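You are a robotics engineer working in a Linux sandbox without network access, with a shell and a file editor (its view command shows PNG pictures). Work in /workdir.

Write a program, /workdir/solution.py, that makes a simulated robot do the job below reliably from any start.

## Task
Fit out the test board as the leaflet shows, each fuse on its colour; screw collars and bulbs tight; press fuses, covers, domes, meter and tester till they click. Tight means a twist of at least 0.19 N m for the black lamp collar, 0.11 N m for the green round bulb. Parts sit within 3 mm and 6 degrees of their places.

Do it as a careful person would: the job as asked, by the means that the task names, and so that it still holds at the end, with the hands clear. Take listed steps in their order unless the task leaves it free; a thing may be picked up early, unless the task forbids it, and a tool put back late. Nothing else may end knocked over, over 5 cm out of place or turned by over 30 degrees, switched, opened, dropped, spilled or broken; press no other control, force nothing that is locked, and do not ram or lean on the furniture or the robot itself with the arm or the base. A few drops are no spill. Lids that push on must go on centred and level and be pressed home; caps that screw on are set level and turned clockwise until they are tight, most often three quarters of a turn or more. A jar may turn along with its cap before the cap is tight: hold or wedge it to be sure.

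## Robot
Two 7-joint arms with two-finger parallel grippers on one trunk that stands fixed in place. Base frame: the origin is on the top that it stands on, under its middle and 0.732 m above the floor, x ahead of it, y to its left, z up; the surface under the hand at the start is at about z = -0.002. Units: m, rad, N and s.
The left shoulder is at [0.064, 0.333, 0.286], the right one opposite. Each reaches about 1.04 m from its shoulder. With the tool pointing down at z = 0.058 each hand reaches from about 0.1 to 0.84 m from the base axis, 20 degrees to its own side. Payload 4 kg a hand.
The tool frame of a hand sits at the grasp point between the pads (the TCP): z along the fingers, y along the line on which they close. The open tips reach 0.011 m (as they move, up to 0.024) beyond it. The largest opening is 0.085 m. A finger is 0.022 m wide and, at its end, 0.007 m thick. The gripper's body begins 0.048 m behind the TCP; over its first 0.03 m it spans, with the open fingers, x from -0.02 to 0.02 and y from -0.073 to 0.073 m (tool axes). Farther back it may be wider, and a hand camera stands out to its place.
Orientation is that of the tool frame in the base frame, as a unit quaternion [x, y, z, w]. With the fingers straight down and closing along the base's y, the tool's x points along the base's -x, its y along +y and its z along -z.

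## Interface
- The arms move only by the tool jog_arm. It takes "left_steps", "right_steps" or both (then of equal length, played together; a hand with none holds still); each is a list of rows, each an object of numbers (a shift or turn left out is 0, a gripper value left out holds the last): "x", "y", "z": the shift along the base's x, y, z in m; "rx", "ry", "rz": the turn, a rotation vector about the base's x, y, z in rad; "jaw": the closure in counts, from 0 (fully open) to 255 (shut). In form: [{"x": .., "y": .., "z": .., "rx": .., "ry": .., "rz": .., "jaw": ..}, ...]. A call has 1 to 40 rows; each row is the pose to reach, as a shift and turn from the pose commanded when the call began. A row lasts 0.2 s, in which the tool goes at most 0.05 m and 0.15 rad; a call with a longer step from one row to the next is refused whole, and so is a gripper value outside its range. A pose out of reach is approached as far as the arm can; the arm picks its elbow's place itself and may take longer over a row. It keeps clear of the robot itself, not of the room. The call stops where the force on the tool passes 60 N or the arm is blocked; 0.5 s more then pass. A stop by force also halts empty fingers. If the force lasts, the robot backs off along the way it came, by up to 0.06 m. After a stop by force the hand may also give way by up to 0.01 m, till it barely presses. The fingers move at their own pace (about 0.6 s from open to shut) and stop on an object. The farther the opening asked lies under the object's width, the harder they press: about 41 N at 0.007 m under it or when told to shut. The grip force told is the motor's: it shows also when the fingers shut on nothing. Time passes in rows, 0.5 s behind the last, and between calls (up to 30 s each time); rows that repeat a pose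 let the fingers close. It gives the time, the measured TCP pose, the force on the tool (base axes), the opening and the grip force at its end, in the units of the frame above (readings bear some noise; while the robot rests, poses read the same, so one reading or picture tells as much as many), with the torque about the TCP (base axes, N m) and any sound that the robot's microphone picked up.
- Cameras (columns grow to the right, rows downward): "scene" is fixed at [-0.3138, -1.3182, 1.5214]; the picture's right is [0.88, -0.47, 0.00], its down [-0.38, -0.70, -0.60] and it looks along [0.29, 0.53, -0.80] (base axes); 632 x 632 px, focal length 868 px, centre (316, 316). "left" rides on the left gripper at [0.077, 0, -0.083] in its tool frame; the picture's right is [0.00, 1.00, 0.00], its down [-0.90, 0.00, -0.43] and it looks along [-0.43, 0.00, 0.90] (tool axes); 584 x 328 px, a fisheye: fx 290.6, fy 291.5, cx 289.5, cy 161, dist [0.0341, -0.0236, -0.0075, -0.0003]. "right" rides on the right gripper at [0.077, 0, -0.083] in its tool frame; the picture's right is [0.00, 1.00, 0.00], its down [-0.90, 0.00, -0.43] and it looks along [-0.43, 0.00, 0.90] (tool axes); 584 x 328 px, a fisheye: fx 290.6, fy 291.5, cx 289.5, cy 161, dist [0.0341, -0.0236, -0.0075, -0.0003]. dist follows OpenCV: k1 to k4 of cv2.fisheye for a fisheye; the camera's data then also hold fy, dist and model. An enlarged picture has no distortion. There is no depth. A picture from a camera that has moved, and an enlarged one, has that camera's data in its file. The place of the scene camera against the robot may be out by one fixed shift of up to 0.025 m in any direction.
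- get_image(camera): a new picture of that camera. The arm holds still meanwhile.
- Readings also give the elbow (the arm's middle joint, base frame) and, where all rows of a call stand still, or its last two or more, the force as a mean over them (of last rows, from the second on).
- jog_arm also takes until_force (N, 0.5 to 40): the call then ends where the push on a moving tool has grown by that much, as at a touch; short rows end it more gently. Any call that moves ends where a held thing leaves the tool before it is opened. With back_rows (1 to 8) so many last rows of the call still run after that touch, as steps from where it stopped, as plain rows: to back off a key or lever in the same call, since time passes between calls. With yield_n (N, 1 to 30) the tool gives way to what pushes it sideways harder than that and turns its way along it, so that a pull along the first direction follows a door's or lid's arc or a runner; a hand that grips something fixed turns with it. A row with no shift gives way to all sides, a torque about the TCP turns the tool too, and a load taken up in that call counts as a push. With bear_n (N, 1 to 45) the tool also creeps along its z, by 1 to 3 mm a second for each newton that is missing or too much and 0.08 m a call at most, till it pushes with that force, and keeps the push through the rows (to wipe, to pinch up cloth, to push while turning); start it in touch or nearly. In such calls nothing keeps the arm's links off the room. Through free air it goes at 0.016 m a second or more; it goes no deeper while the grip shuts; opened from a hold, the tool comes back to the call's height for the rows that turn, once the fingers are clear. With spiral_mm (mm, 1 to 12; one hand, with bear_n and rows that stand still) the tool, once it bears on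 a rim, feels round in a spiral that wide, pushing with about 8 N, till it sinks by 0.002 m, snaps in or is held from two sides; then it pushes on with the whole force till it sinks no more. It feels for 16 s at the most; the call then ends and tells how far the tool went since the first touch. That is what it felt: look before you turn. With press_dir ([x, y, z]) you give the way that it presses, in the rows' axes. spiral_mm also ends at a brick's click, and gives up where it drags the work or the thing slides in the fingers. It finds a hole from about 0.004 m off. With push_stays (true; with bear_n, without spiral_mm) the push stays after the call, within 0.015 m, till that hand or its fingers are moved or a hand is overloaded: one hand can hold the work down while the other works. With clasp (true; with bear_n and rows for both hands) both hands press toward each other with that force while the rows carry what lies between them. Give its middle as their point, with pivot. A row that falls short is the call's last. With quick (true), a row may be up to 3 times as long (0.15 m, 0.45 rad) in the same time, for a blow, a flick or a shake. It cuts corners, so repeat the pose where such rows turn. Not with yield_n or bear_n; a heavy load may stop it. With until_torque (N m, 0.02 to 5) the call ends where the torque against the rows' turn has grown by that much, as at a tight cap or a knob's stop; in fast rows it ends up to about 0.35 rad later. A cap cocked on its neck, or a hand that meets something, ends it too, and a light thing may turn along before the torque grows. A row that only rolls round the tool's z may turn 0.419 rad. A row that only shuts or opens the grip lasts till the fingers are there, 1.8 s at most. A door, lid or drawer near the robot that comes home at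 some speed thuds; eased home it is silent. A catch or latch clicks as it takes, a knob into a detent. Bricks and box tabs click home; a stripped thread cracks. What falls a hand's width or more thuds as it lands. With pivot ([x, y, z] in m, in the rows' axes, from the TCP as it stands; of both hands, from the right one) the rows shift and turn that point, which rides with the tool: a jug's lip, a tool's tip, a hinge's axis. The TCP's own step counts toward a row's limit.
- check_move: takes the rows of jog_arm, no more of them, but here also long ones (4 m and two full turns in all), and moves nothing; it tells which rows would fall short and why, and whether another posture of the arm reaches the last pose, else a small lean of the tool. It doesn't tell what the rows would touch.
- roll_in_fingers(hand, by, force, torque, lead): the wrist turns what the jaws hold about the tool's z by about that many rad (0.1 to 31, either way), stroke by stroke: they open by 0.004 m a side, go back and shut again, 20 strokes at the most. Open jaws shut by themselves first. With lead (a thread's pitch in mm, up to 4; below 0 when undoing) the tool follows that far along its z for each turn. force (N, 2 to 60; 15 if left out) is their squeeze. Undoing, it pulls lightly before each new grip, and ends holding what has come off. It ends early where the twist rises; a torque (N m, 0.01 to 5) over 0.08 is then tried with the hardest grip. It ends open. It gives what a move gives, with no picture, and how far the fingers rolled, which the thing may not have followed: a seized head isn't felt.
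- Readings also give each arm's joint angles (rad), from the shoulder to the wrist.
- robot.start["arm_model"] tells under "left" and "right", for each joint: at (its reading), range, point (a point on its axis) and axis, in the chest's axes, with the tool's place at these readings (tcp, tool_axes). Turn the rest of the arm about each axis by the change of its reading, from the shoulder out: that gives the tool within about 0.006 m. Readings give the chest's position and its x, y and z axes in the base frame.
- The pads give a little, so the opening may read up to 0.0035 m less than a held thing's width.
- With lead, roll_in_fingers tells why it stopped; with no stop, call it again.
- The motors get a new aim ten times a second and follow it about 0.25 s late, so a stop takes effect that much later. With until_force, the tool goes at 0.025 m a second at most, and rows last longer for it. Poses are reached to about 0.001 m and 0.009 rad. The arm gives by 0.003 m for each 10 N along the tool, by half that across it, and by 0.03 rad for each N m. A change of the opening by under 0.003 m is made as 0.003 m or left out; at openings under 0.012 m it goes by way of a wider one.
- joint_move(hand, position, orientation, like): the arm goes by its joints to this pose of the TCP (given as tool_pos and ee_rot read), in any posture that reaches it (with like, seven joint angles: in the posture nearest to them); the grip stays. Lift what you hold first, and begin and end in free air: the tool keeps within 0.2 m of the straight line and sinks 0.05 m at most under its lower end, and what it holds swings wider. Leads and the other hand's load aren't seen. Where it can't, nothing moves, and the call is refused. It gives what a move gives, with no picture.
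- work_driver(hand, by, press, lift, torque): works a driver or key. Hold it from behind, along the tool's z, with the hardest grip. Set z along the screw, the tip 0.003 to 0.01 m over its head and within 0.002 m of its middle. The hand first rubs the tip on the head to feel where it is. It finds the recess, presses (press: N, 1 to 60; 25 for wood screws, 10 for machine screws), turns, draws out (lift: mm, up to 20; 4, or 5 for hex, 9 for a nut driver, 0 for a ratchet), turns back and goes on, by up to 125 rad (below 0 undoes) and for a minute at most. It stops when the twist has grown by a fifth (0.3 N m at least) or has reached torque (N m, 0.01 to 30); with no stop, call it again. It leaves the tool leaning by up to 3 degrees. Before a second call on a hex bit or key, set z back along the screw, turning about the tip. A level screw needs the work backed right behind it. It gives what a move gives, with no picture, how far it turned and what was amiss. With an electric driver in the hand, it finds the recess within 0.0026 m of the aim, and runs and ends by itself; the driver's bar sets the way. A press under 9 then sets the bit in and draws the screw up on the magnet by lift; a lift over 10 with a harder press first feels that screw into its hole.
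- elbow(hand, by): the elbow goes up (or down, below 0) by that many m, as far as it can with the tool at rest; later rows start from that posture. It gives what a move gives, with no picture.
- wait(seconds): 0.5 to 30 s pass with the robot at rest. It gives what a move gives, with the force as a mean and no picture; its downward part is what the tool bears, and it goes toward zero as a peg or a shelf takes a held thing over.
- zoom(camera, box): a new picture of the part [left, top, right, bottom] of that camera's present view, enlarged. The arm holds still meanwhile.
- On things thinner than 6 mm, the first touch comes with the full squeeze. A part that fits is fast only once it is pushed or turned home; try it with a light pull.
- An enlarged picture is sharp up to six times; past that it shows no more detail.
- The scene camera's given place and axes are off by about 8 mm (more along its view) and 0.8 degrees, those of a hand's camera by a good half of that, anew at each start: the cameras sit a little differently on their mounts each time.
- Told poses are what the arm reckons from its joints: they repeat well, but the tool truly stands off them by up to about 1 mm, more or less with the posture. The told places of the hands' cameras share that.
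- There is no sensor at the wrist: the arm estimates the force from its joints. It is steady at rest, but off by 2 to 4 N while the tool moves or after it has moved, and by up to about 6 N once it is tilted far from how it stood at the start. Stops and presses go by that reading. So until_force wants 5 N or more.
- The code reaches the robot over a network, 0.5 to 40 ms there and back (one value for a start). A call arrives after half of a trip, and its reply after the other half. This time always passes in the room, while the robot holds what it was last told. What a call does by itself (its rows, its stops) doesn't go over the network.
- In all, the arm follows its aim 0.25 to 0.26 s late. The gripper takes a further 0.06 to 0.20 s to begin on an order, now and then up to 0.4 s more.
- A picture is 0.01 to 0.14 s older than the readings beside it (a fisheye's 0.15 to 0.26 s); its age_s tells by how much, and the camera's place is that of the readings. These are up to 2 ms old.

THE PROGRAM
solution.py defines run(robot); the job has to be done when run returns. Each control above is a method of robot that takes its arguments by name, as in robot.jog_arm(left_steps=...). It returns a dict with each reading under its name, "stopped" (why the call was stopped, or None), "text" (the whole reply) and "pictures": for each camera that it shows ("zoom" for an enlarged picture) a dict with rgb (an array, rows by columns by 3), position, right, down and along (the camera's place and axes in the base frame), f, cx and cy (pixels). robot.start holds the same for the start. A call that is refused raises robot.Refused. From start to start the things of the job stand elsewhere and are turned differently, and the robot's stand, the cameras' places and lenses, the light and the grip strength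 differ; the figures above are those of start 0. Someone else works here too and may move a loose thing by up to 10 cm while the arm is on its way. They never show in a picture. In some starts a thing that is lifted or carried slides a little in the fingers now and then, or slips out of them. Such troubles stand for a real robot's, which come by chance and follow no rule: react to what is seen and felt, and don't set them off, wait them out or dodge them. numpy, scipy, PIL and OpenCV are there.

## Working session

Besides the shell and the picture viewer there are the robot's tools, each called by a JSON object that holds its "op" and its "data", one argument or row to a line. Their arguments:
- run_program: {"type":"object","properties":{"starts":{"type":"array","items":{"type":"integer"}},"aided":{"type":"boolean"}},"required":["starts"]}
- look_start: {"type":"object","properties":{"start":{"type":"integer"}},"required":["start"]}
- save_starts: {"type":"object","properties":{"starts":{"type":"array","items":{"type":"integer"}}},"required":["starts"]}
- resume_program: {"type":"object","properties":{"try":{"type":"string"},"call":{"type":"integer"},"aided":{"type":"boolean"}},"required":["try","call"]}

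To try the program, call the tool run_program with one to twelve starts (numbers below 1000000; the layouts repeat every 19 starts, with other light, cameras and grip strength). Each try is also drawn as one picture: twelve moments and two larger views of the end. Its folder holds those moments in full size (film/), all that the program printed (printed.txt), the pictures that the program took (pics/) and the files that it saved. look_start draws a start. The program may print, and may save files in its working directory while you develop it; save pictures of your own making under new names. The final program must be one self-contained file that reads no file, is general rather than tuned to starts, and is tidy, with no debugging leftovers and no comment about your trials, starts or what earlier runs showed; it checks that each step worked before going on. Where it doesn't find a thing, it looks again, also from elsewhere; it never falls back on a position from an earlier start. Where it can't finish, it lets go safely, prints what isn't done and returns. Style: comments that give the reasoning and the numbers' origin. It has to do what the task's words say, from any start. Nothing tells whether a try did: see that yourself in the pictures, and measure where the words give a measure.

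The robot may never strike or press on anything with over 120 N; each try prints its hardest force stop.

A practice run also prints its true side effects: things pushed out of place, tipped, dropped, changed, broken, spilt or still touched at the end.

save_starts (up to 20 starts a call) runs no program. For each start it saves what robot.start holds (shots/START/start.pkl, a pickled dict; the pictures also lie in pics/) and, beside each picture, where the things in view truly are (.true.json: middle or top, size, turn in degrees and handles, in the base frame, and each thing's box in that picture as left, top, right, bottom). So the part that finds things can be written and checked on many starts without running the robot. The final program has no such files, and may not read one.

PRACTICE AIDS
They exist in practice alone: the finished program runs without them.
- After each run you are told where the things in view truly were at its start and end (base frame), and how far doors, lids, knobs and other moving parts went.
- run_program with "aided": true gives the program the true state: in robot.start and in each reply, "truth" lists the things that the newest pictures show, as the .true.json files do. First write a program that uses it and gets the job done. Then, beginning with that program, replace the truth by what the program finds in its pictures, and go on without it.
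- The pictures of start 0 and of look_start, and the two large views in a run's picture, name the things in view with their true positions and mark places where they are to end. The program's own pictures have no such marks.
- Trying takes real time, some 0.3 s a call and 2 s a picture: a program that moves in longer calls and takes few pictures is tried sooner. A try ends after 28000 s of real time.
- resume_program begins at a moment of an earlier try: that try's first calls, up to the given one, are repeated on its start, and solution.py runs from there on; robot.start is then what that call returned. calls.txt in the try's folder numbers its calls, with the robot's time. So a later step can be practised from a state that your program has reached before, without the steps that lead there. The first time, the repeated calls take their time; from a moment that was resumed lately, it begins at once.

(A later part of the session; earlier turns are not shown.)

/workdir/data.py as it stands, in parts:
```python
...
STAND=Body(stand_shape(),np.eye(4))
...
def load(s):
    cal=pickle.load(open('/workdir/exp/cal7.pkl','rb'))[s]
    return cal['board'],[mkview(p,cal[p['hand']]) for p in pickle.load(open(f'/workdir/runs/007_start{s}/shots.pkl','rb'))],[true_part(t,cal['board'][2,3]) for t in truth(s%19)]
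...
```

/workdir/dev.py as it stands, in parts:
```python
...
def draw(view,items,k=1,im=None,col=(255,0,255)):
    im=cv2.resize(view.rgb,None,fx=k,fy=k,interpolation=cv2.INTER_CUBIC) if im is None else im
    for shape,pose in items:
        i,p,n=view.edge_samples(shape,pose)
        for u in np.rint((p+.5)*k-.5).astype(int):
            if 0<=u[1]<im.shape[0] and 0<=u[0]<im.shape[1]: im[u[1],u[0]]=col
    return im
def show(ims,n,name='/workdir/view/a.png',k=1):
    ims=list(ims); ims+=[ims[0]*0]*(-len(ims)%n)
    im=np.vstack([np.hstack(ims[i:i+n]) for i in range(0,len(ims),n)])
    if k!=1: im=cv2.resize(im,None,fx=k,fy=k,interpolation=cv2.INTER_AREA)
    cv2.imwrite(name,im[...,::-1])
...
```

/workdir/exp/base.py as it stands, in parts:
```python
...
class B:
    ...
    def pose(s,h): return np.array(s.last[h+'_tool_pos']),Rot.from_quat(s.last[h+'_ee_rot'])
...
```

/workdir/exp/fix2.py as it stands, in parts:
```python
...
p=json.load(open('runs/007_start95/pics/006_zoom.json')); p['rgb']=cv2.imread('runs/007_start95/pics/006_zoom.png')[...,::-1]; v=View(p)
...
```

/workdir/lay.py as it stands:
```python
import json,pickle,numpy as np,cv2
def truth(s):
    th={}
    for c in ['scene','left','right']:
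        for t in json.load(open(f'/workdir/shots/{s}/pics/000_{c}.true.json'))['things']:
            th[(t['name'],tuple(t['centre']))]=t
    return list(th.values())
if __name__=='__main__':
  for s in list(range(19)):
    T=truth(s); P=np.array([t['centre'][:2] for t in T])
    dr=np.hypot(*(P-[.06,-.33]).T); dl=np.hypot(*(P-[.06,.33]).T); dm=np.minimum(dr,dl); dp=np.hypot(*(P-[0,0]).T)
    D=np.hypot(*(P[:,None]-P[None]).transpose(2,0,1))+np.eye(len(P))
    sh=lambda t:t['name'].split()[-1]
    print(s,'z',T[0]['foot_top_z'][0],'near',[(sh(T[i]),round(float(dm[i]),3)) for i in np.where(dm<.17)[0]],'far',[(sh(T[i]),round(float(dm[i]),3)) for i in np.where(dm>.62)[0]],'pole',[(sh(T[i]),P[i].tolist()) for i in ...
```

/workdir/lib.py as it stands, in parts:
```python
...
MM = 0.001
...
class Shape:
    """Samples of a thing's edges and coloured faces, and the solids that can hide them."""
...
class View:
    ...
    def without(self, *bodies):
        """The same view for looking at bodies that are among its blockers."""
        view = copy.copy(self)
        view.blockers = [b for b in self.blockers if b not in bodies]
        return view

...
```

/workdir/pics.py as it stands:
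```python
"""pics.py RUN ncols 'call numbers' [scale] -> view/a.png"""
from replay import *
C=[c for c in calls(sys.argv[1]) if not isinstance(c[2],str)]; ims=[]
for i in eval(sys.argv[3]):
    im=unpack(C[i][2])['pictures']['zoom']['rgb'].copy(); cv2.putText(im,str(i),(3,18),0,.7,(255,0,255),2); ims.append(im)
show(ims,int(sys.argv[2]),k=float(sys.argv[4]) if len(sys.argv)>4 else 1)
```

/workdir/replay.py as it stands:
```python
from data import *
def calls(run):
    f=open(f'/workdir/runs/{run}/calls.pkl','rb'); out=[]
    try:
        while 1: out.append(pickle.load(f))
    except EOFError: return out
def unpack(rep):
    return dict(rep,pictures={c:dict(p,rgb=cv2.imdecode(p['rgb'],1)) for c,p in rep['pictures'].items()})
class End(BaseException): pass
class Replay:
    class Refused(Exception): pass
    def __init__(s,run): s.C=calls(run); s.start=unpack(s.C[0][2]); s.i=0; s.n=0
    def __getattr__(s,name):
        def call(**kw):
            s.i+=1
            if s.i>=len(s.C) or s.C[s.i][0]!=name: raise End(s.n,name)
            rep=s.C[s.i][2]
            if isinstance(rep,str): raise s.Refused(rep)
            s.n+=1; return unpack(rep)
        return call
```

```bash
cd /workdir && for r in 002_start8 004_start4 005_start2 006_start4; do echo $r; ls runs/$r runs/$r/pics | head -30 | tr '\n' ' '; echo; done; cat exp/dump.py; cat mont.py
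```

```text
002_start8
runs/002_start8: board.png calls.txt film film.png l1.png l2.png l3.png l4.png leaf.png pics printed.txt rack.png solution.py  runs/002_start8/pics: 000_left.json 000_left.png 000_right.json 000_right.png 000_scene.json 000_scene.png 001_zoom.json 001_zoom.png 002_zoom.json 002_zoom.png 003_zoom.json 003_zoom.png 004_zoom.json 004_zoom.png 
004_start4
runs/004_start4: calls.txt film film.png pics printed.txt shots.pkl solution.py  runs/004_start4/pics: 000_left.json 000_left.png 000_right.json 000_right.png 000_scene.json 000_scene.png 004_right.json 004_right.png 005_zoom.json 005_zoom.png 006_zoom.json 006_zoom.png 007_zoom.json 007_zoom.png 008_zoom.json 008_zoom.png 009_zoom.json 009_zoom.png 010_zoom.json 010_zoom.png 
005_start2
runs/005_start2: calls.txt film film.png pics printed.txt shots.pkl solution.py  runs/005_start2/pics: 000_left.json 000_left.png 000_right.json 000_right.png 000_scene.json 000_scene.png 003_zoom.json 003_zoom.png 004_zoom.json 004_zoom.png 007_zoom.json 007_zoom.png 008_zoom.json 008_zoom.png 010_zoom.json 010_zoom.png 012_zoom.json 012_zoom.png 014_zoom.json 014_zoom.png 
006_start4
runs/006_start4: calls.txt film film.png pics printed.txt shots.pkl solution.py  runs/006_start4/pics: 000_left.json 000_left.png 000_right.json 000_right.png 000_scene.json 000_scene.png 005_zoom.json 005_zoom.png 006_zoom.json 006_zoom.png 007_zoom.json 007_zoom.png 011_zoom.json 011_zoom.png 012_zoom.json 012_zoom.png 013_zoom.json 013_zoom.png 017_zoom.json 017_zoom.png 
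import sys,pickle,numpy as np
from PIL import Image,ImageDraw
S=pickle.load(open(sys.argv[1]+'/shots.pkl','rb')); n=int(sys.argv[2]); ids=eval(sys.argv[3])
ims=[]
for i in ids:
    im=Image.fromarray(S[i]['rgb']); ImageDraw.Draw(im).text((3,3),f"{i} {S[i]['tag']}",fill=(255,0,255)); ims.append(im)
w=max(i.width for i in ims);h=max(i.height for i in ims)
W=Image.new('RGB',(w*n,h*((len(ims)+n-1)//n)))
for k,i in enumerate(ims): W.paste(i,(w*(k%n),h*(k//n)))
if len(sys.argv)>4: W=W.resize((int(W.width*float(sys.argv[4])),int(W.height*float(sys.argv[4]))),Image.LANCZOS)
W.save('/workdir/view/a.png')
import sys
from PIL import Image
out=sys.argv[1]; n=int(sys.argv[2]); fs=sys.argv[3:]
ims=[Image.open(f).convert('RGB') for f in fs]
w=max(i.width for i in ims);h=max(i.height for i in ims)
W=Image.new('RGB',(w*n,h*((len(ims)+n-1)//n)))
for k,i in enumerate(ims): W.paste(i,(w*(k%n),h*(k//n)))
W.save(out)
```

View /workdir/runs/002_start8/leaf.png

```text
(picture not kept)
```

```bash
cd /workdir && python3 mont.py view/a.png 2 runs/002_start8/l1.png runs/002_start8/l2.png runs/002_start8/l3.png runs/002_start8/l4.png
```

```text
(no output)
```

View /workdir/view/a.png

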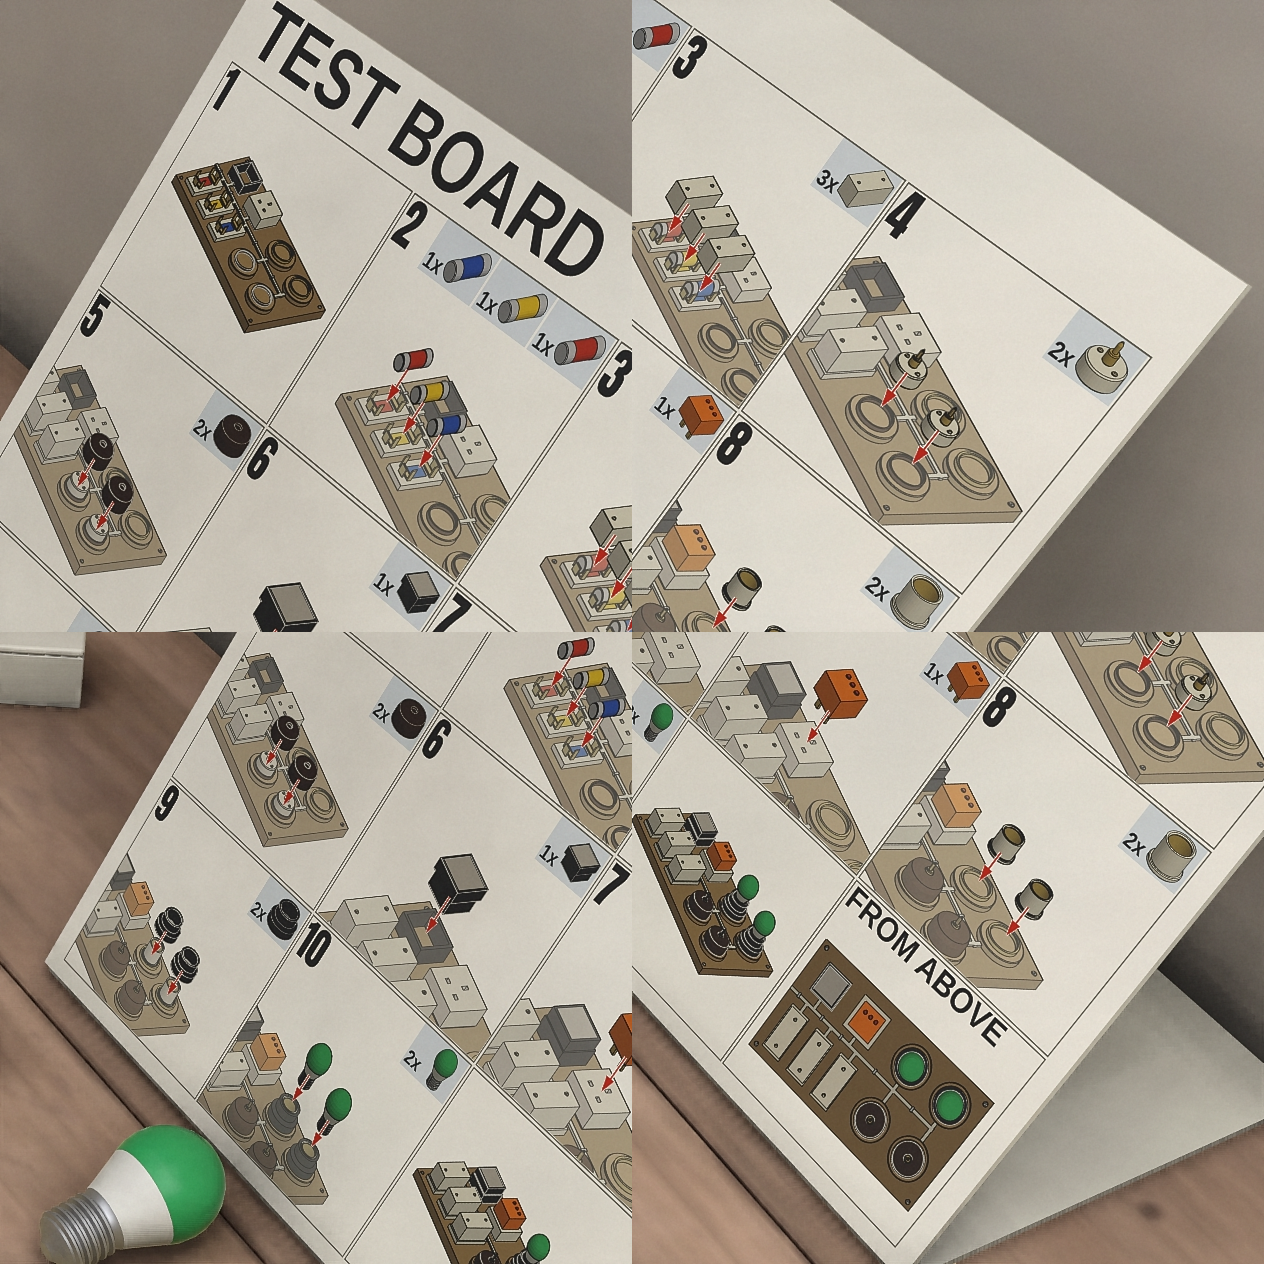

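```bash
cd /workdir && cat > exp/t1.py <<'EOF'
import sys; sys.path.insert(0,'/workdir')
from data import *
B,V,P=load(100)
print([(v.p['tag'],v.p['hand'],round(v.f),v.pose[:3,3]) for v in V])
S=[v for v in V if v.p['tag']=='survey']
show([draw(v,[(STAND.shape,np.eye(4))]) for v in [v.without(STAND) for v in S[:6]]],3,k=.85)
EOF
python3 exp/t1.py; cat exp/fix2.py
```

```text
[('first', 'left', 313, array([0.47, 0.22, 0.54])), ('first', 'right', 313, array([ 0.47, -0.45,  0.54])), ('survey', 'right', 480, array([ 0.44, -0.34,  0.51])), ('survey', 'left', 480, array([0.52, 0.42, 0.54])), ('board', 'left', 480, array([0.35, 0.05, 0.54])), ('board', 'left', 480, array([0.43, 0.18, 0.32])), ('board', 'left', 480, array([ 0.21, -0.03,  0.32])), ('board', 'right', 480, array([0.35, 0.06, 0.55])), ('board', 'right', 480, array([0.21, 0.13, 0.32])), ('board', 'right', 480, array([ 0.45, -0.06,  0.32]))]
import sys; sys.path.insert(0,'/workdir')
from dev import *
import json
p=json.load(open('runs/007_start95/pics/006_zoom.json')); p['rgb']=cv2.imread('runs/007_start95/pics/006_zoom.png')[...,::-1]; v=View(p)
a,b=v.on_plane([(175,273),(413,206)],-.004); print(np.linalg.norm(a-b)); u=unit(a-b); n=np.cross(u,UP)
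for z in np.arange(.24,.34,.01):
    t=v.on_plane([(0,107),(290,0)],z)-a; print('%.2f'%z,t@u*1e3,t@n*1e3)
ims=[]
cal=pickle.load(open('exp/cal7.pkl','rb')); ST=stand_shape()
for s in (99,100,102,104,106):
  for p in pickle.load(open(f'runs/007_start{s}/shots.pkl','rb')):
    v=View(p,cal[s][p['hand']])
    for c in hand_shape(85).corners[6:]+hand_shape(85).corners[:1]: v.blank(carry(toolpose(p),c))
    n=v.shows(v.project(np.vstack(ST.corners[:2]))).mean()
    if n>.5: ims.append((n,draw(v,[(Shape([(c/MM,'any') for c in ST.corners],3),np.eye(4))])))
ims.sort(key=lambda t:-t[0]); print(len(ims)); show([i for _,i in ims[:3]],3)
```

```bash
cd /workdir && cat > exp/t1.py <<'EOF'
import sys; sys.path.insert(0,'/workdir')
from data import *
ims=[]
ST=Shape([(c/MM,'any') for c in STAND.shape.corners],3)
for s in (96,99,100,104,105,106):
    B,V,P=load(s)
    ims+=[draw(v.without(STAND),[(ST,np.eye(4))]) for v in V[:2]]
show(ims,4,k=.7)
EOF
python3 exp/t1.py
```

```text
(no output)
```

View /workdir/view/a.png

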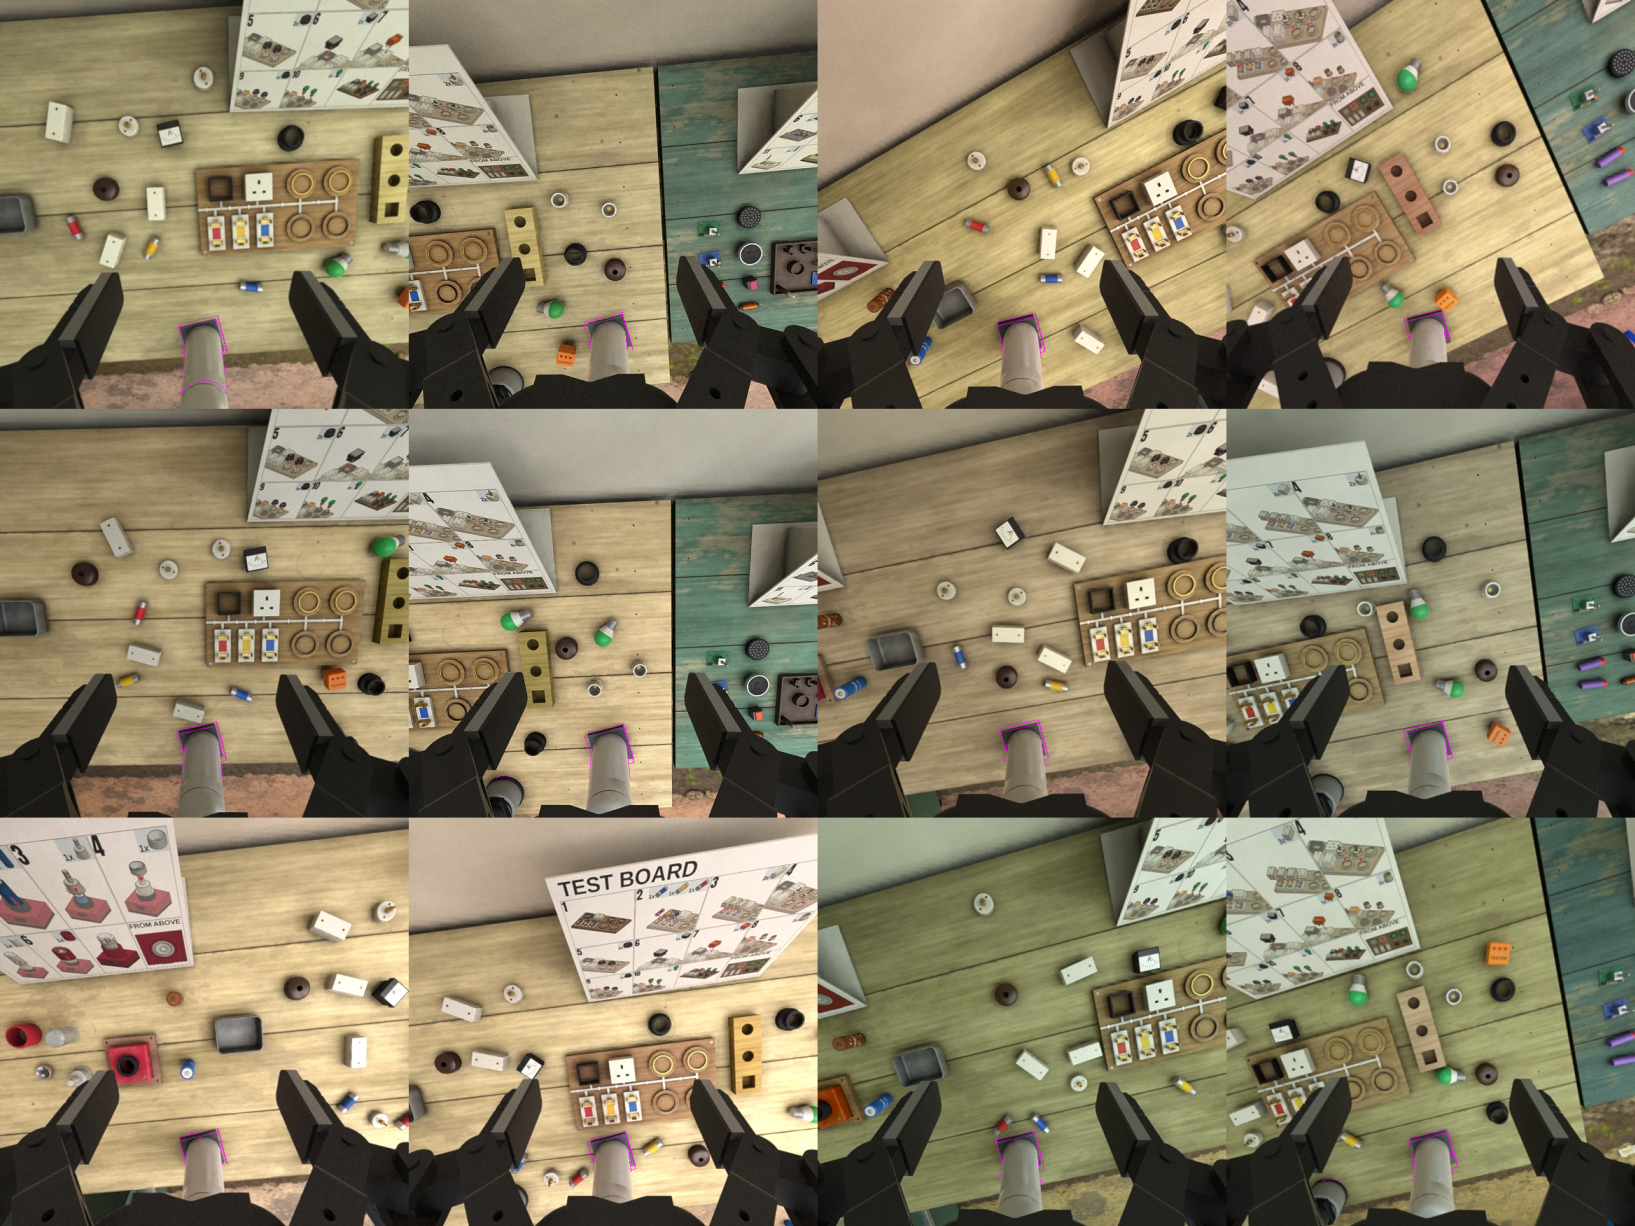

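```bash
cd /workdir && grep -n -A4 "^==" runs/011_start4/log.txt | grep -E "==|zoom|pickfit" | cut -c1-100 | tr '\n' ';'; grep -n "bulb" runs/011_start4/log.txt
```

```text
47:== blue fuse right 0.0 0.42 0.84 t 0.0;77:== yellow fuse right 0.0 0.59 0.87 t 0.0;80-  #54 zoom r;81-pickfit 0.91 [-1.07 -0.25  0.32 -0.08  0.23  1.28];102:== fuse cover right 0.0 0.11 0.06 t 0.0;105-  #70 zoom r;106-pickfit 0.98 [-0.43  0.51  0.39  0.02 -0.07  8.06];127:== switch right 0.0 0.15 0.65 t 0.2;130-  #86 zoom r;131-pickfit 0.90 [-0.82  0.68  0.73 -0.05 -0.05  0.  ];152:== switch dome right 0.0 0.01 0.45 t 0.1;155-  #102 zoom r;156-pickfit 0.95 [0.3  1.05 0.41 0.28 0.99 0.  ];177:== meter right -9.0 1.56 0.75 t 0.2;180-  #118 zoom r;181-pickfit 0.93 [-0.8   1.62 -0.57  2.09 -0.92 -7.94];202:== tester left -27.0 1.62 1.58 t 0.3;233:== lamp holder right 0.0 0.00 0.15 t 0.1;260:== lamp collar right 0.0 0.24 0.17 t 0.1;263-  #174 zoom r;264-pickfit 0.90 [-0.07  0.69  0.2  -0.66  0.06 -0.  ];36:bulb [ 0.69 -0.45  0.02] 0.9700223803520203
37:bulb [ 0.55 -0.82  0.02] 0.5880858898162842
38:bulb [ 0.19 -0.28  0.02] 0.9032177329063416
44:bulb [ 0.19 -0.28  0.02] 0.9011443853378296
```

```bash
cd /workdir && grep -n "zoom" runs/011_start4/log.txt | awk '{print $2}' | tr '\n' ' '; sed -n 202,258p runs/011_start4/log.txt | cut -c1-200
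```

```text
#4 #6 #8 #10 #17 #19 #21 #23 #28 #38 #44 #46 #51 #54 #60 #62 #67 #70 #76 #78 #83 #86 #92 #94 #99 #102 #108 #110 #115 #118 #124 #126 #131 #140 #146 #148 #153 #158 #164 #166 #171 #174 #180 #182 #186 #190 == tester left -27.0 1.62 1.58 t 0.3
  #132 252.0 jog_arm l {'rows': 2, 'dz': 0.0} [ 60.1 700.  406. ] F [0.9, -3.7, 0.0] Tz -0.11 w 55.2 0.2 left joints allow a turn about the tool's z of: [3.142, -3.142]
  #133 255.7 joint_move r {} [ 465.6 -484.5  257.5] F [0.0, -1.5, -0.6] Tz 0.02 w 60.0 0.1 
  #134 259.2 joint_move r {} [  59.4 -699.7  406.3] F [-1.0, -0.8, 0.2] Tz -0.07 w 60.0 0.1 
  #135 262.2 joint_move l {} [445.6 726.5 513.2] F [-0.2, -0.4, 2.2] Tz -0.03 w 55.2 0.0 
  #136 264.1 joint_move l {} [586.2 594.7 475.1] F [-6.2, -3.6, 4.6] Tz -0.08 w 56.4 1.1 stops so far: 1, the hardest at 62 N | stopped (left hand): the force on the tool passed its limit at 62 N (the
  #137 265.5 joint_move l {} [601.1 534.7 461.6] F [-4.1, -2.8, 2.3] Tz 0.09 w 53.6 0.1 stops so far: 2, the hardest at 93 N | stopped (left hand): the force on the tool passed its limit at 93 N (the 
  #138 266.9 joint_move l {} [612.9 491.9 457.6] F [-4.1, -2.3, 2.0] Tz -0.03 w 51.2 0.0 stops so far: 3, the hardest at 93 N | stopped (left hand): the force on the tool passed its limit at 60 N (the
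  #139 268.9 joint_move l {} [635.8 382.  450.8] F [-1.8, -5.1, 0.0] Tz 0.23 w 50.0 0.1 stops so far: 4, the hardest at 93 N | stopped (left hand): the force on the tool passed its limit at 70 N (the 
  #140 zoom l
pickfit 0.00 [0. 0. 0. 0. 0. 0.]
  #141 278.2 jog_arm l {'rows': 40, 'dz': -378.6} [ 162.2 -399.8   72.2] F [-0.1, -1.9, 0.8] Tz -0.09 w 50.0 0.1 left joints allow a turn about the tool's z of: [3.491, -1.222] | stops so far: 4, the 
  #142 279.9 jog_arm l {'rows': 6, 'dz': -30.0} [ 162.5 -403.5   42.6] F [1.0, -2.2, 1.1] Tz -0.07 w 50.0 0.2 left joints allow a turn about the tool's z of: [3.491, -1.222] | stops so far: 4, the har
err [ 0.39 -0.1  -0.53  0.97 -1.14  2.28]
  #143 281.5 jog_arm l {'rows': 2, 'dz': 0.0} [ 162.5 -403.5   42.8] F [0.5, -1.9, 1.2] Tz -0.04 w 46.0 41.7 left joints allow a turn about the tool's z of: [3.491, -1.222] | stops so far: 4, the hard
  #144 283.1 jog_arm l {'rows': 5, 'dz': 70.0} [ 162.3 -403.4  112.5] F [0.5, -2.0, -0.8] Tz -0.13 w 46.0 42.2 left joints allow a turn about the tool's z of: [3.491, -1.222] | stops so far: 4, the ha
  #145 286.8 joint_move l {} [380.8 -82.6 132.3] F [0.0, -1.8, 0.7] Tz -0.23 w 46.0 41.8 stops so far: 4, the hardest at 93 N
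  #146 zoom l
board 0.78 [ 0.79  0.76 -1.31] inhand 0.97 [  0.97  -0.07   0.65   4.07 -16.45  -2.62]
  #147 288.3 jog_arm l {'rows': 4, 'dz': -46.2} [381.1 -82.2  86.1] F [0.2, -1.8, 0.9] Tz -0.07 w 46.0 41.8 left joints allow a turn about the tool's z of: [4.712, -2.618] | stops so far: 4, the harde
  #148 zoom l
board 0.77 [ 0.51  0.7  -0.6 ] inhand 0.90 [ 0.79 -0.    0.97  4.01 22.7  -4.01]
  #149 290.4 jog_arm l {'until_force': 8, 'rows': 9, 'dz': -24.1} [381.6 -82.2  69.3] F [-0.3, -1.1, 2.2] Tz -0.17 w 46.0 41.6 left joints allow a turn about the tool's z of: [4.712, -2.618] | stops s
   off [ 0.2  -0.3   6.28]
  #150 292.9 jog_arm l {'bear_n': 45, 'press_dir': [0, 0, -1], 'rows': 10, 'dz': 0.0} [382.1 -82.3  62.1] F [-6.0, 8.4, 44.5] Tz -0.24 w 46.0 41.8 left joints allow a turn about the tool's z of: [4.71
   off [ 0.7  -0.4  -0.92]
  #151 295.0 jog_arm l {'rows': 2, 'dz': 0.0} [382.1 -82.1  62. ] F [0.1, -1.6, 1.4] Tz -0.1 w 54.8 0.1 left joints allow a turn about the tool's z of: [4.712, -2.618] | stops so far: 4, the hardest a
   off [ 0.7  -0.2  -1.02]
  #152 296.5 jog_arm l {'rows': 5, 'dz': 70.0} [380.9 -82.2 108.2] F [0.0, -1.2, 1.1] Tz -0.08 w 54.8 0.1 left joints allow a turn about the tool's z of: [4.712, -2.618] | stops so far: 4, the hardest
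  #153 zoom l
after 0.86 [  1.21  -0.34   0.76   0.05 -11.45  -2.25]
== lamp holder right 0.0 0.00 0.15 t 0.1
  #154 297.7 jog_arm r {'rows': 2, 'dz': 0.0} [  59.  -699.9  405.9] F [-0.5, -1.0, 0.1] Tz 0.1 w 44.8 0.1 right joints allow a turn about the tool's z of: [3.142, -3.142] | stops so far: 4, the harde
  #155 301.3 joint_move l {} [503.7 474.8 271.3] F [0.1, -1.9, -0.6] Tz -0.08 w 54.8 0.1 stops so far: 4, the hardest at 93 N
  #156 304.8 joint_move l {} [ 60.1 700.1 406.4] F [0.3, -1.6, 0.7] Tz -0.07 w 54.8 0.1 stops so far: 4, the hardest at 93 N
  #157 308.3 joint_move r {} [ 439.5 -489.5   98.5] F [-0.5, -1.3, -1.1] Tz 0.11 w 44.8 0.1 stops so far: 4, the hardest at 93 N
  #158 zoom r
pickfit 0.80 [-0.3   0.21  0.11  0.11  0.25  0.  ]
  #159 309.7 jog_arm r {'rows': 4, 'dz': -39.9} [ 440.3 -490.3   58.6] F [0.1, -0.6, 0.9] Tz 0.13 w 44.8 0.1 right joints allow a turn about the tool's z of: [4.014, -4.189] | stops so far: 4, the har
  #160 311.4 jog_arm r {'rows': 6, 'dz': -30.0} [ 439.1 -490.1   28.5] F [0.1, 0.0, -0.3] Tz 0.21 w 44.8 0.1 right joints allow a turn about the tool's z of: [4.014, -4.189] | stops so far: 4, the har
err [-0.43  0.53  0.06 -4.33 -0.85  2.19]
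  #161 312.7 jog_arm r {'rows': 2, 'dz': 0.0} [ 439.2 -490.2   28.6] F [0.0, -0.1, -0.2] Tz 0.22 w 34.4 41.8 right joints allow a turn about the tool's z of: [4.014, -4.189] | stops so far: 4, the har
  #162 314.2 jog_arm r {'rows': 5, 'dz': 70.0} [ 439.5 -490.    99.1] F [-0.9, 0.2, -0.7] Tz 0.14 w 34.4 41.3 right joints allow a turn about the tool's z of: [4.189, -4.189] | stops so far: 4, the ha
  #163 316.9 joint_move r {} [ 398.7 -183.6  123. ] F [-0.4, -0.1, 0.1] Tz 0.05 w 34.4 41.7 stops so far: 4, the hardest at 93 N
  #164 zoom r
board 0.90 [0.66 0.2  1.14] inhand 0.82 [-0.41  0.84  0.36 -3.39 -0.15 -0.04]
  #165 318.6 jog_arm r {'rows': 5, 'dz': -60.0} [ 399.2 -182.2   62.6] F [-0.2, 0.0, -0.3] Tz 0.17 w 34.4 42.1 right joints allow a turn about the tool's z of: [4.363, -4.189] | stops so far: 4, the h
  #166 zoom r
board 0.81 [1.05 0.16 1.07] inhand 0.85 [-0.44  1.    0.17 -8.75  5.03 -0.06]
  #167 320.2 jog_arm r {'until_force': 8, 'rows': 5, 'dz': -9.9} [ 399.6 -183.    52.6] F [-2.6, 0.0, 0.9] Tz 0.11 w 34.4 41.9 right joints allow a turn about the tool's z of: [4.363, -4.189] | stops 
   off [-0.26 -0.29 -1.14]
  #168 322.7 jog_arm r {'bear_n': 15, 'press_dir': [0, 0, -1], 'rows': 10, 'dz': 0.0} [ 399.5 -183.    52.3] F [-6.4, 0.3, 14.5] Tz 0.11 w 34.4 41.4 right joints allow a turn about the tool's z of: [4
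   off [-0.36 -0.29 -1.44]
  #169 324.4 jog_arm r {'rows': 2, 'dz': 0.0} [ 399.5 -183.3   52.3] F [-0.3, -0.3, -1.0] Tz 0.09 w 44.0 0.2 right joints allow a turn about the tool's z of: [4.363, -4.189] | stops so far: 4, the har
   off [-0.36 -0.59 -1.44]
  #170 325.9 jog_arm r {'rows': 5, 'dz': 70.0} [ 400.  -183.1  116.5] F [-1.0, 0.4, -1.2] Tz 0.02 w 44.0 0.1 right joints allow a turn about the tool's z of: [4.363, -4.189] | stops so far: 4, the har
  #171 zoom r
```

```bash
cd /workdir && python3 pics.py 011_start4 4 "[86,99,118,148,158,171,174,190]" .7
```

```text
(no output)
```

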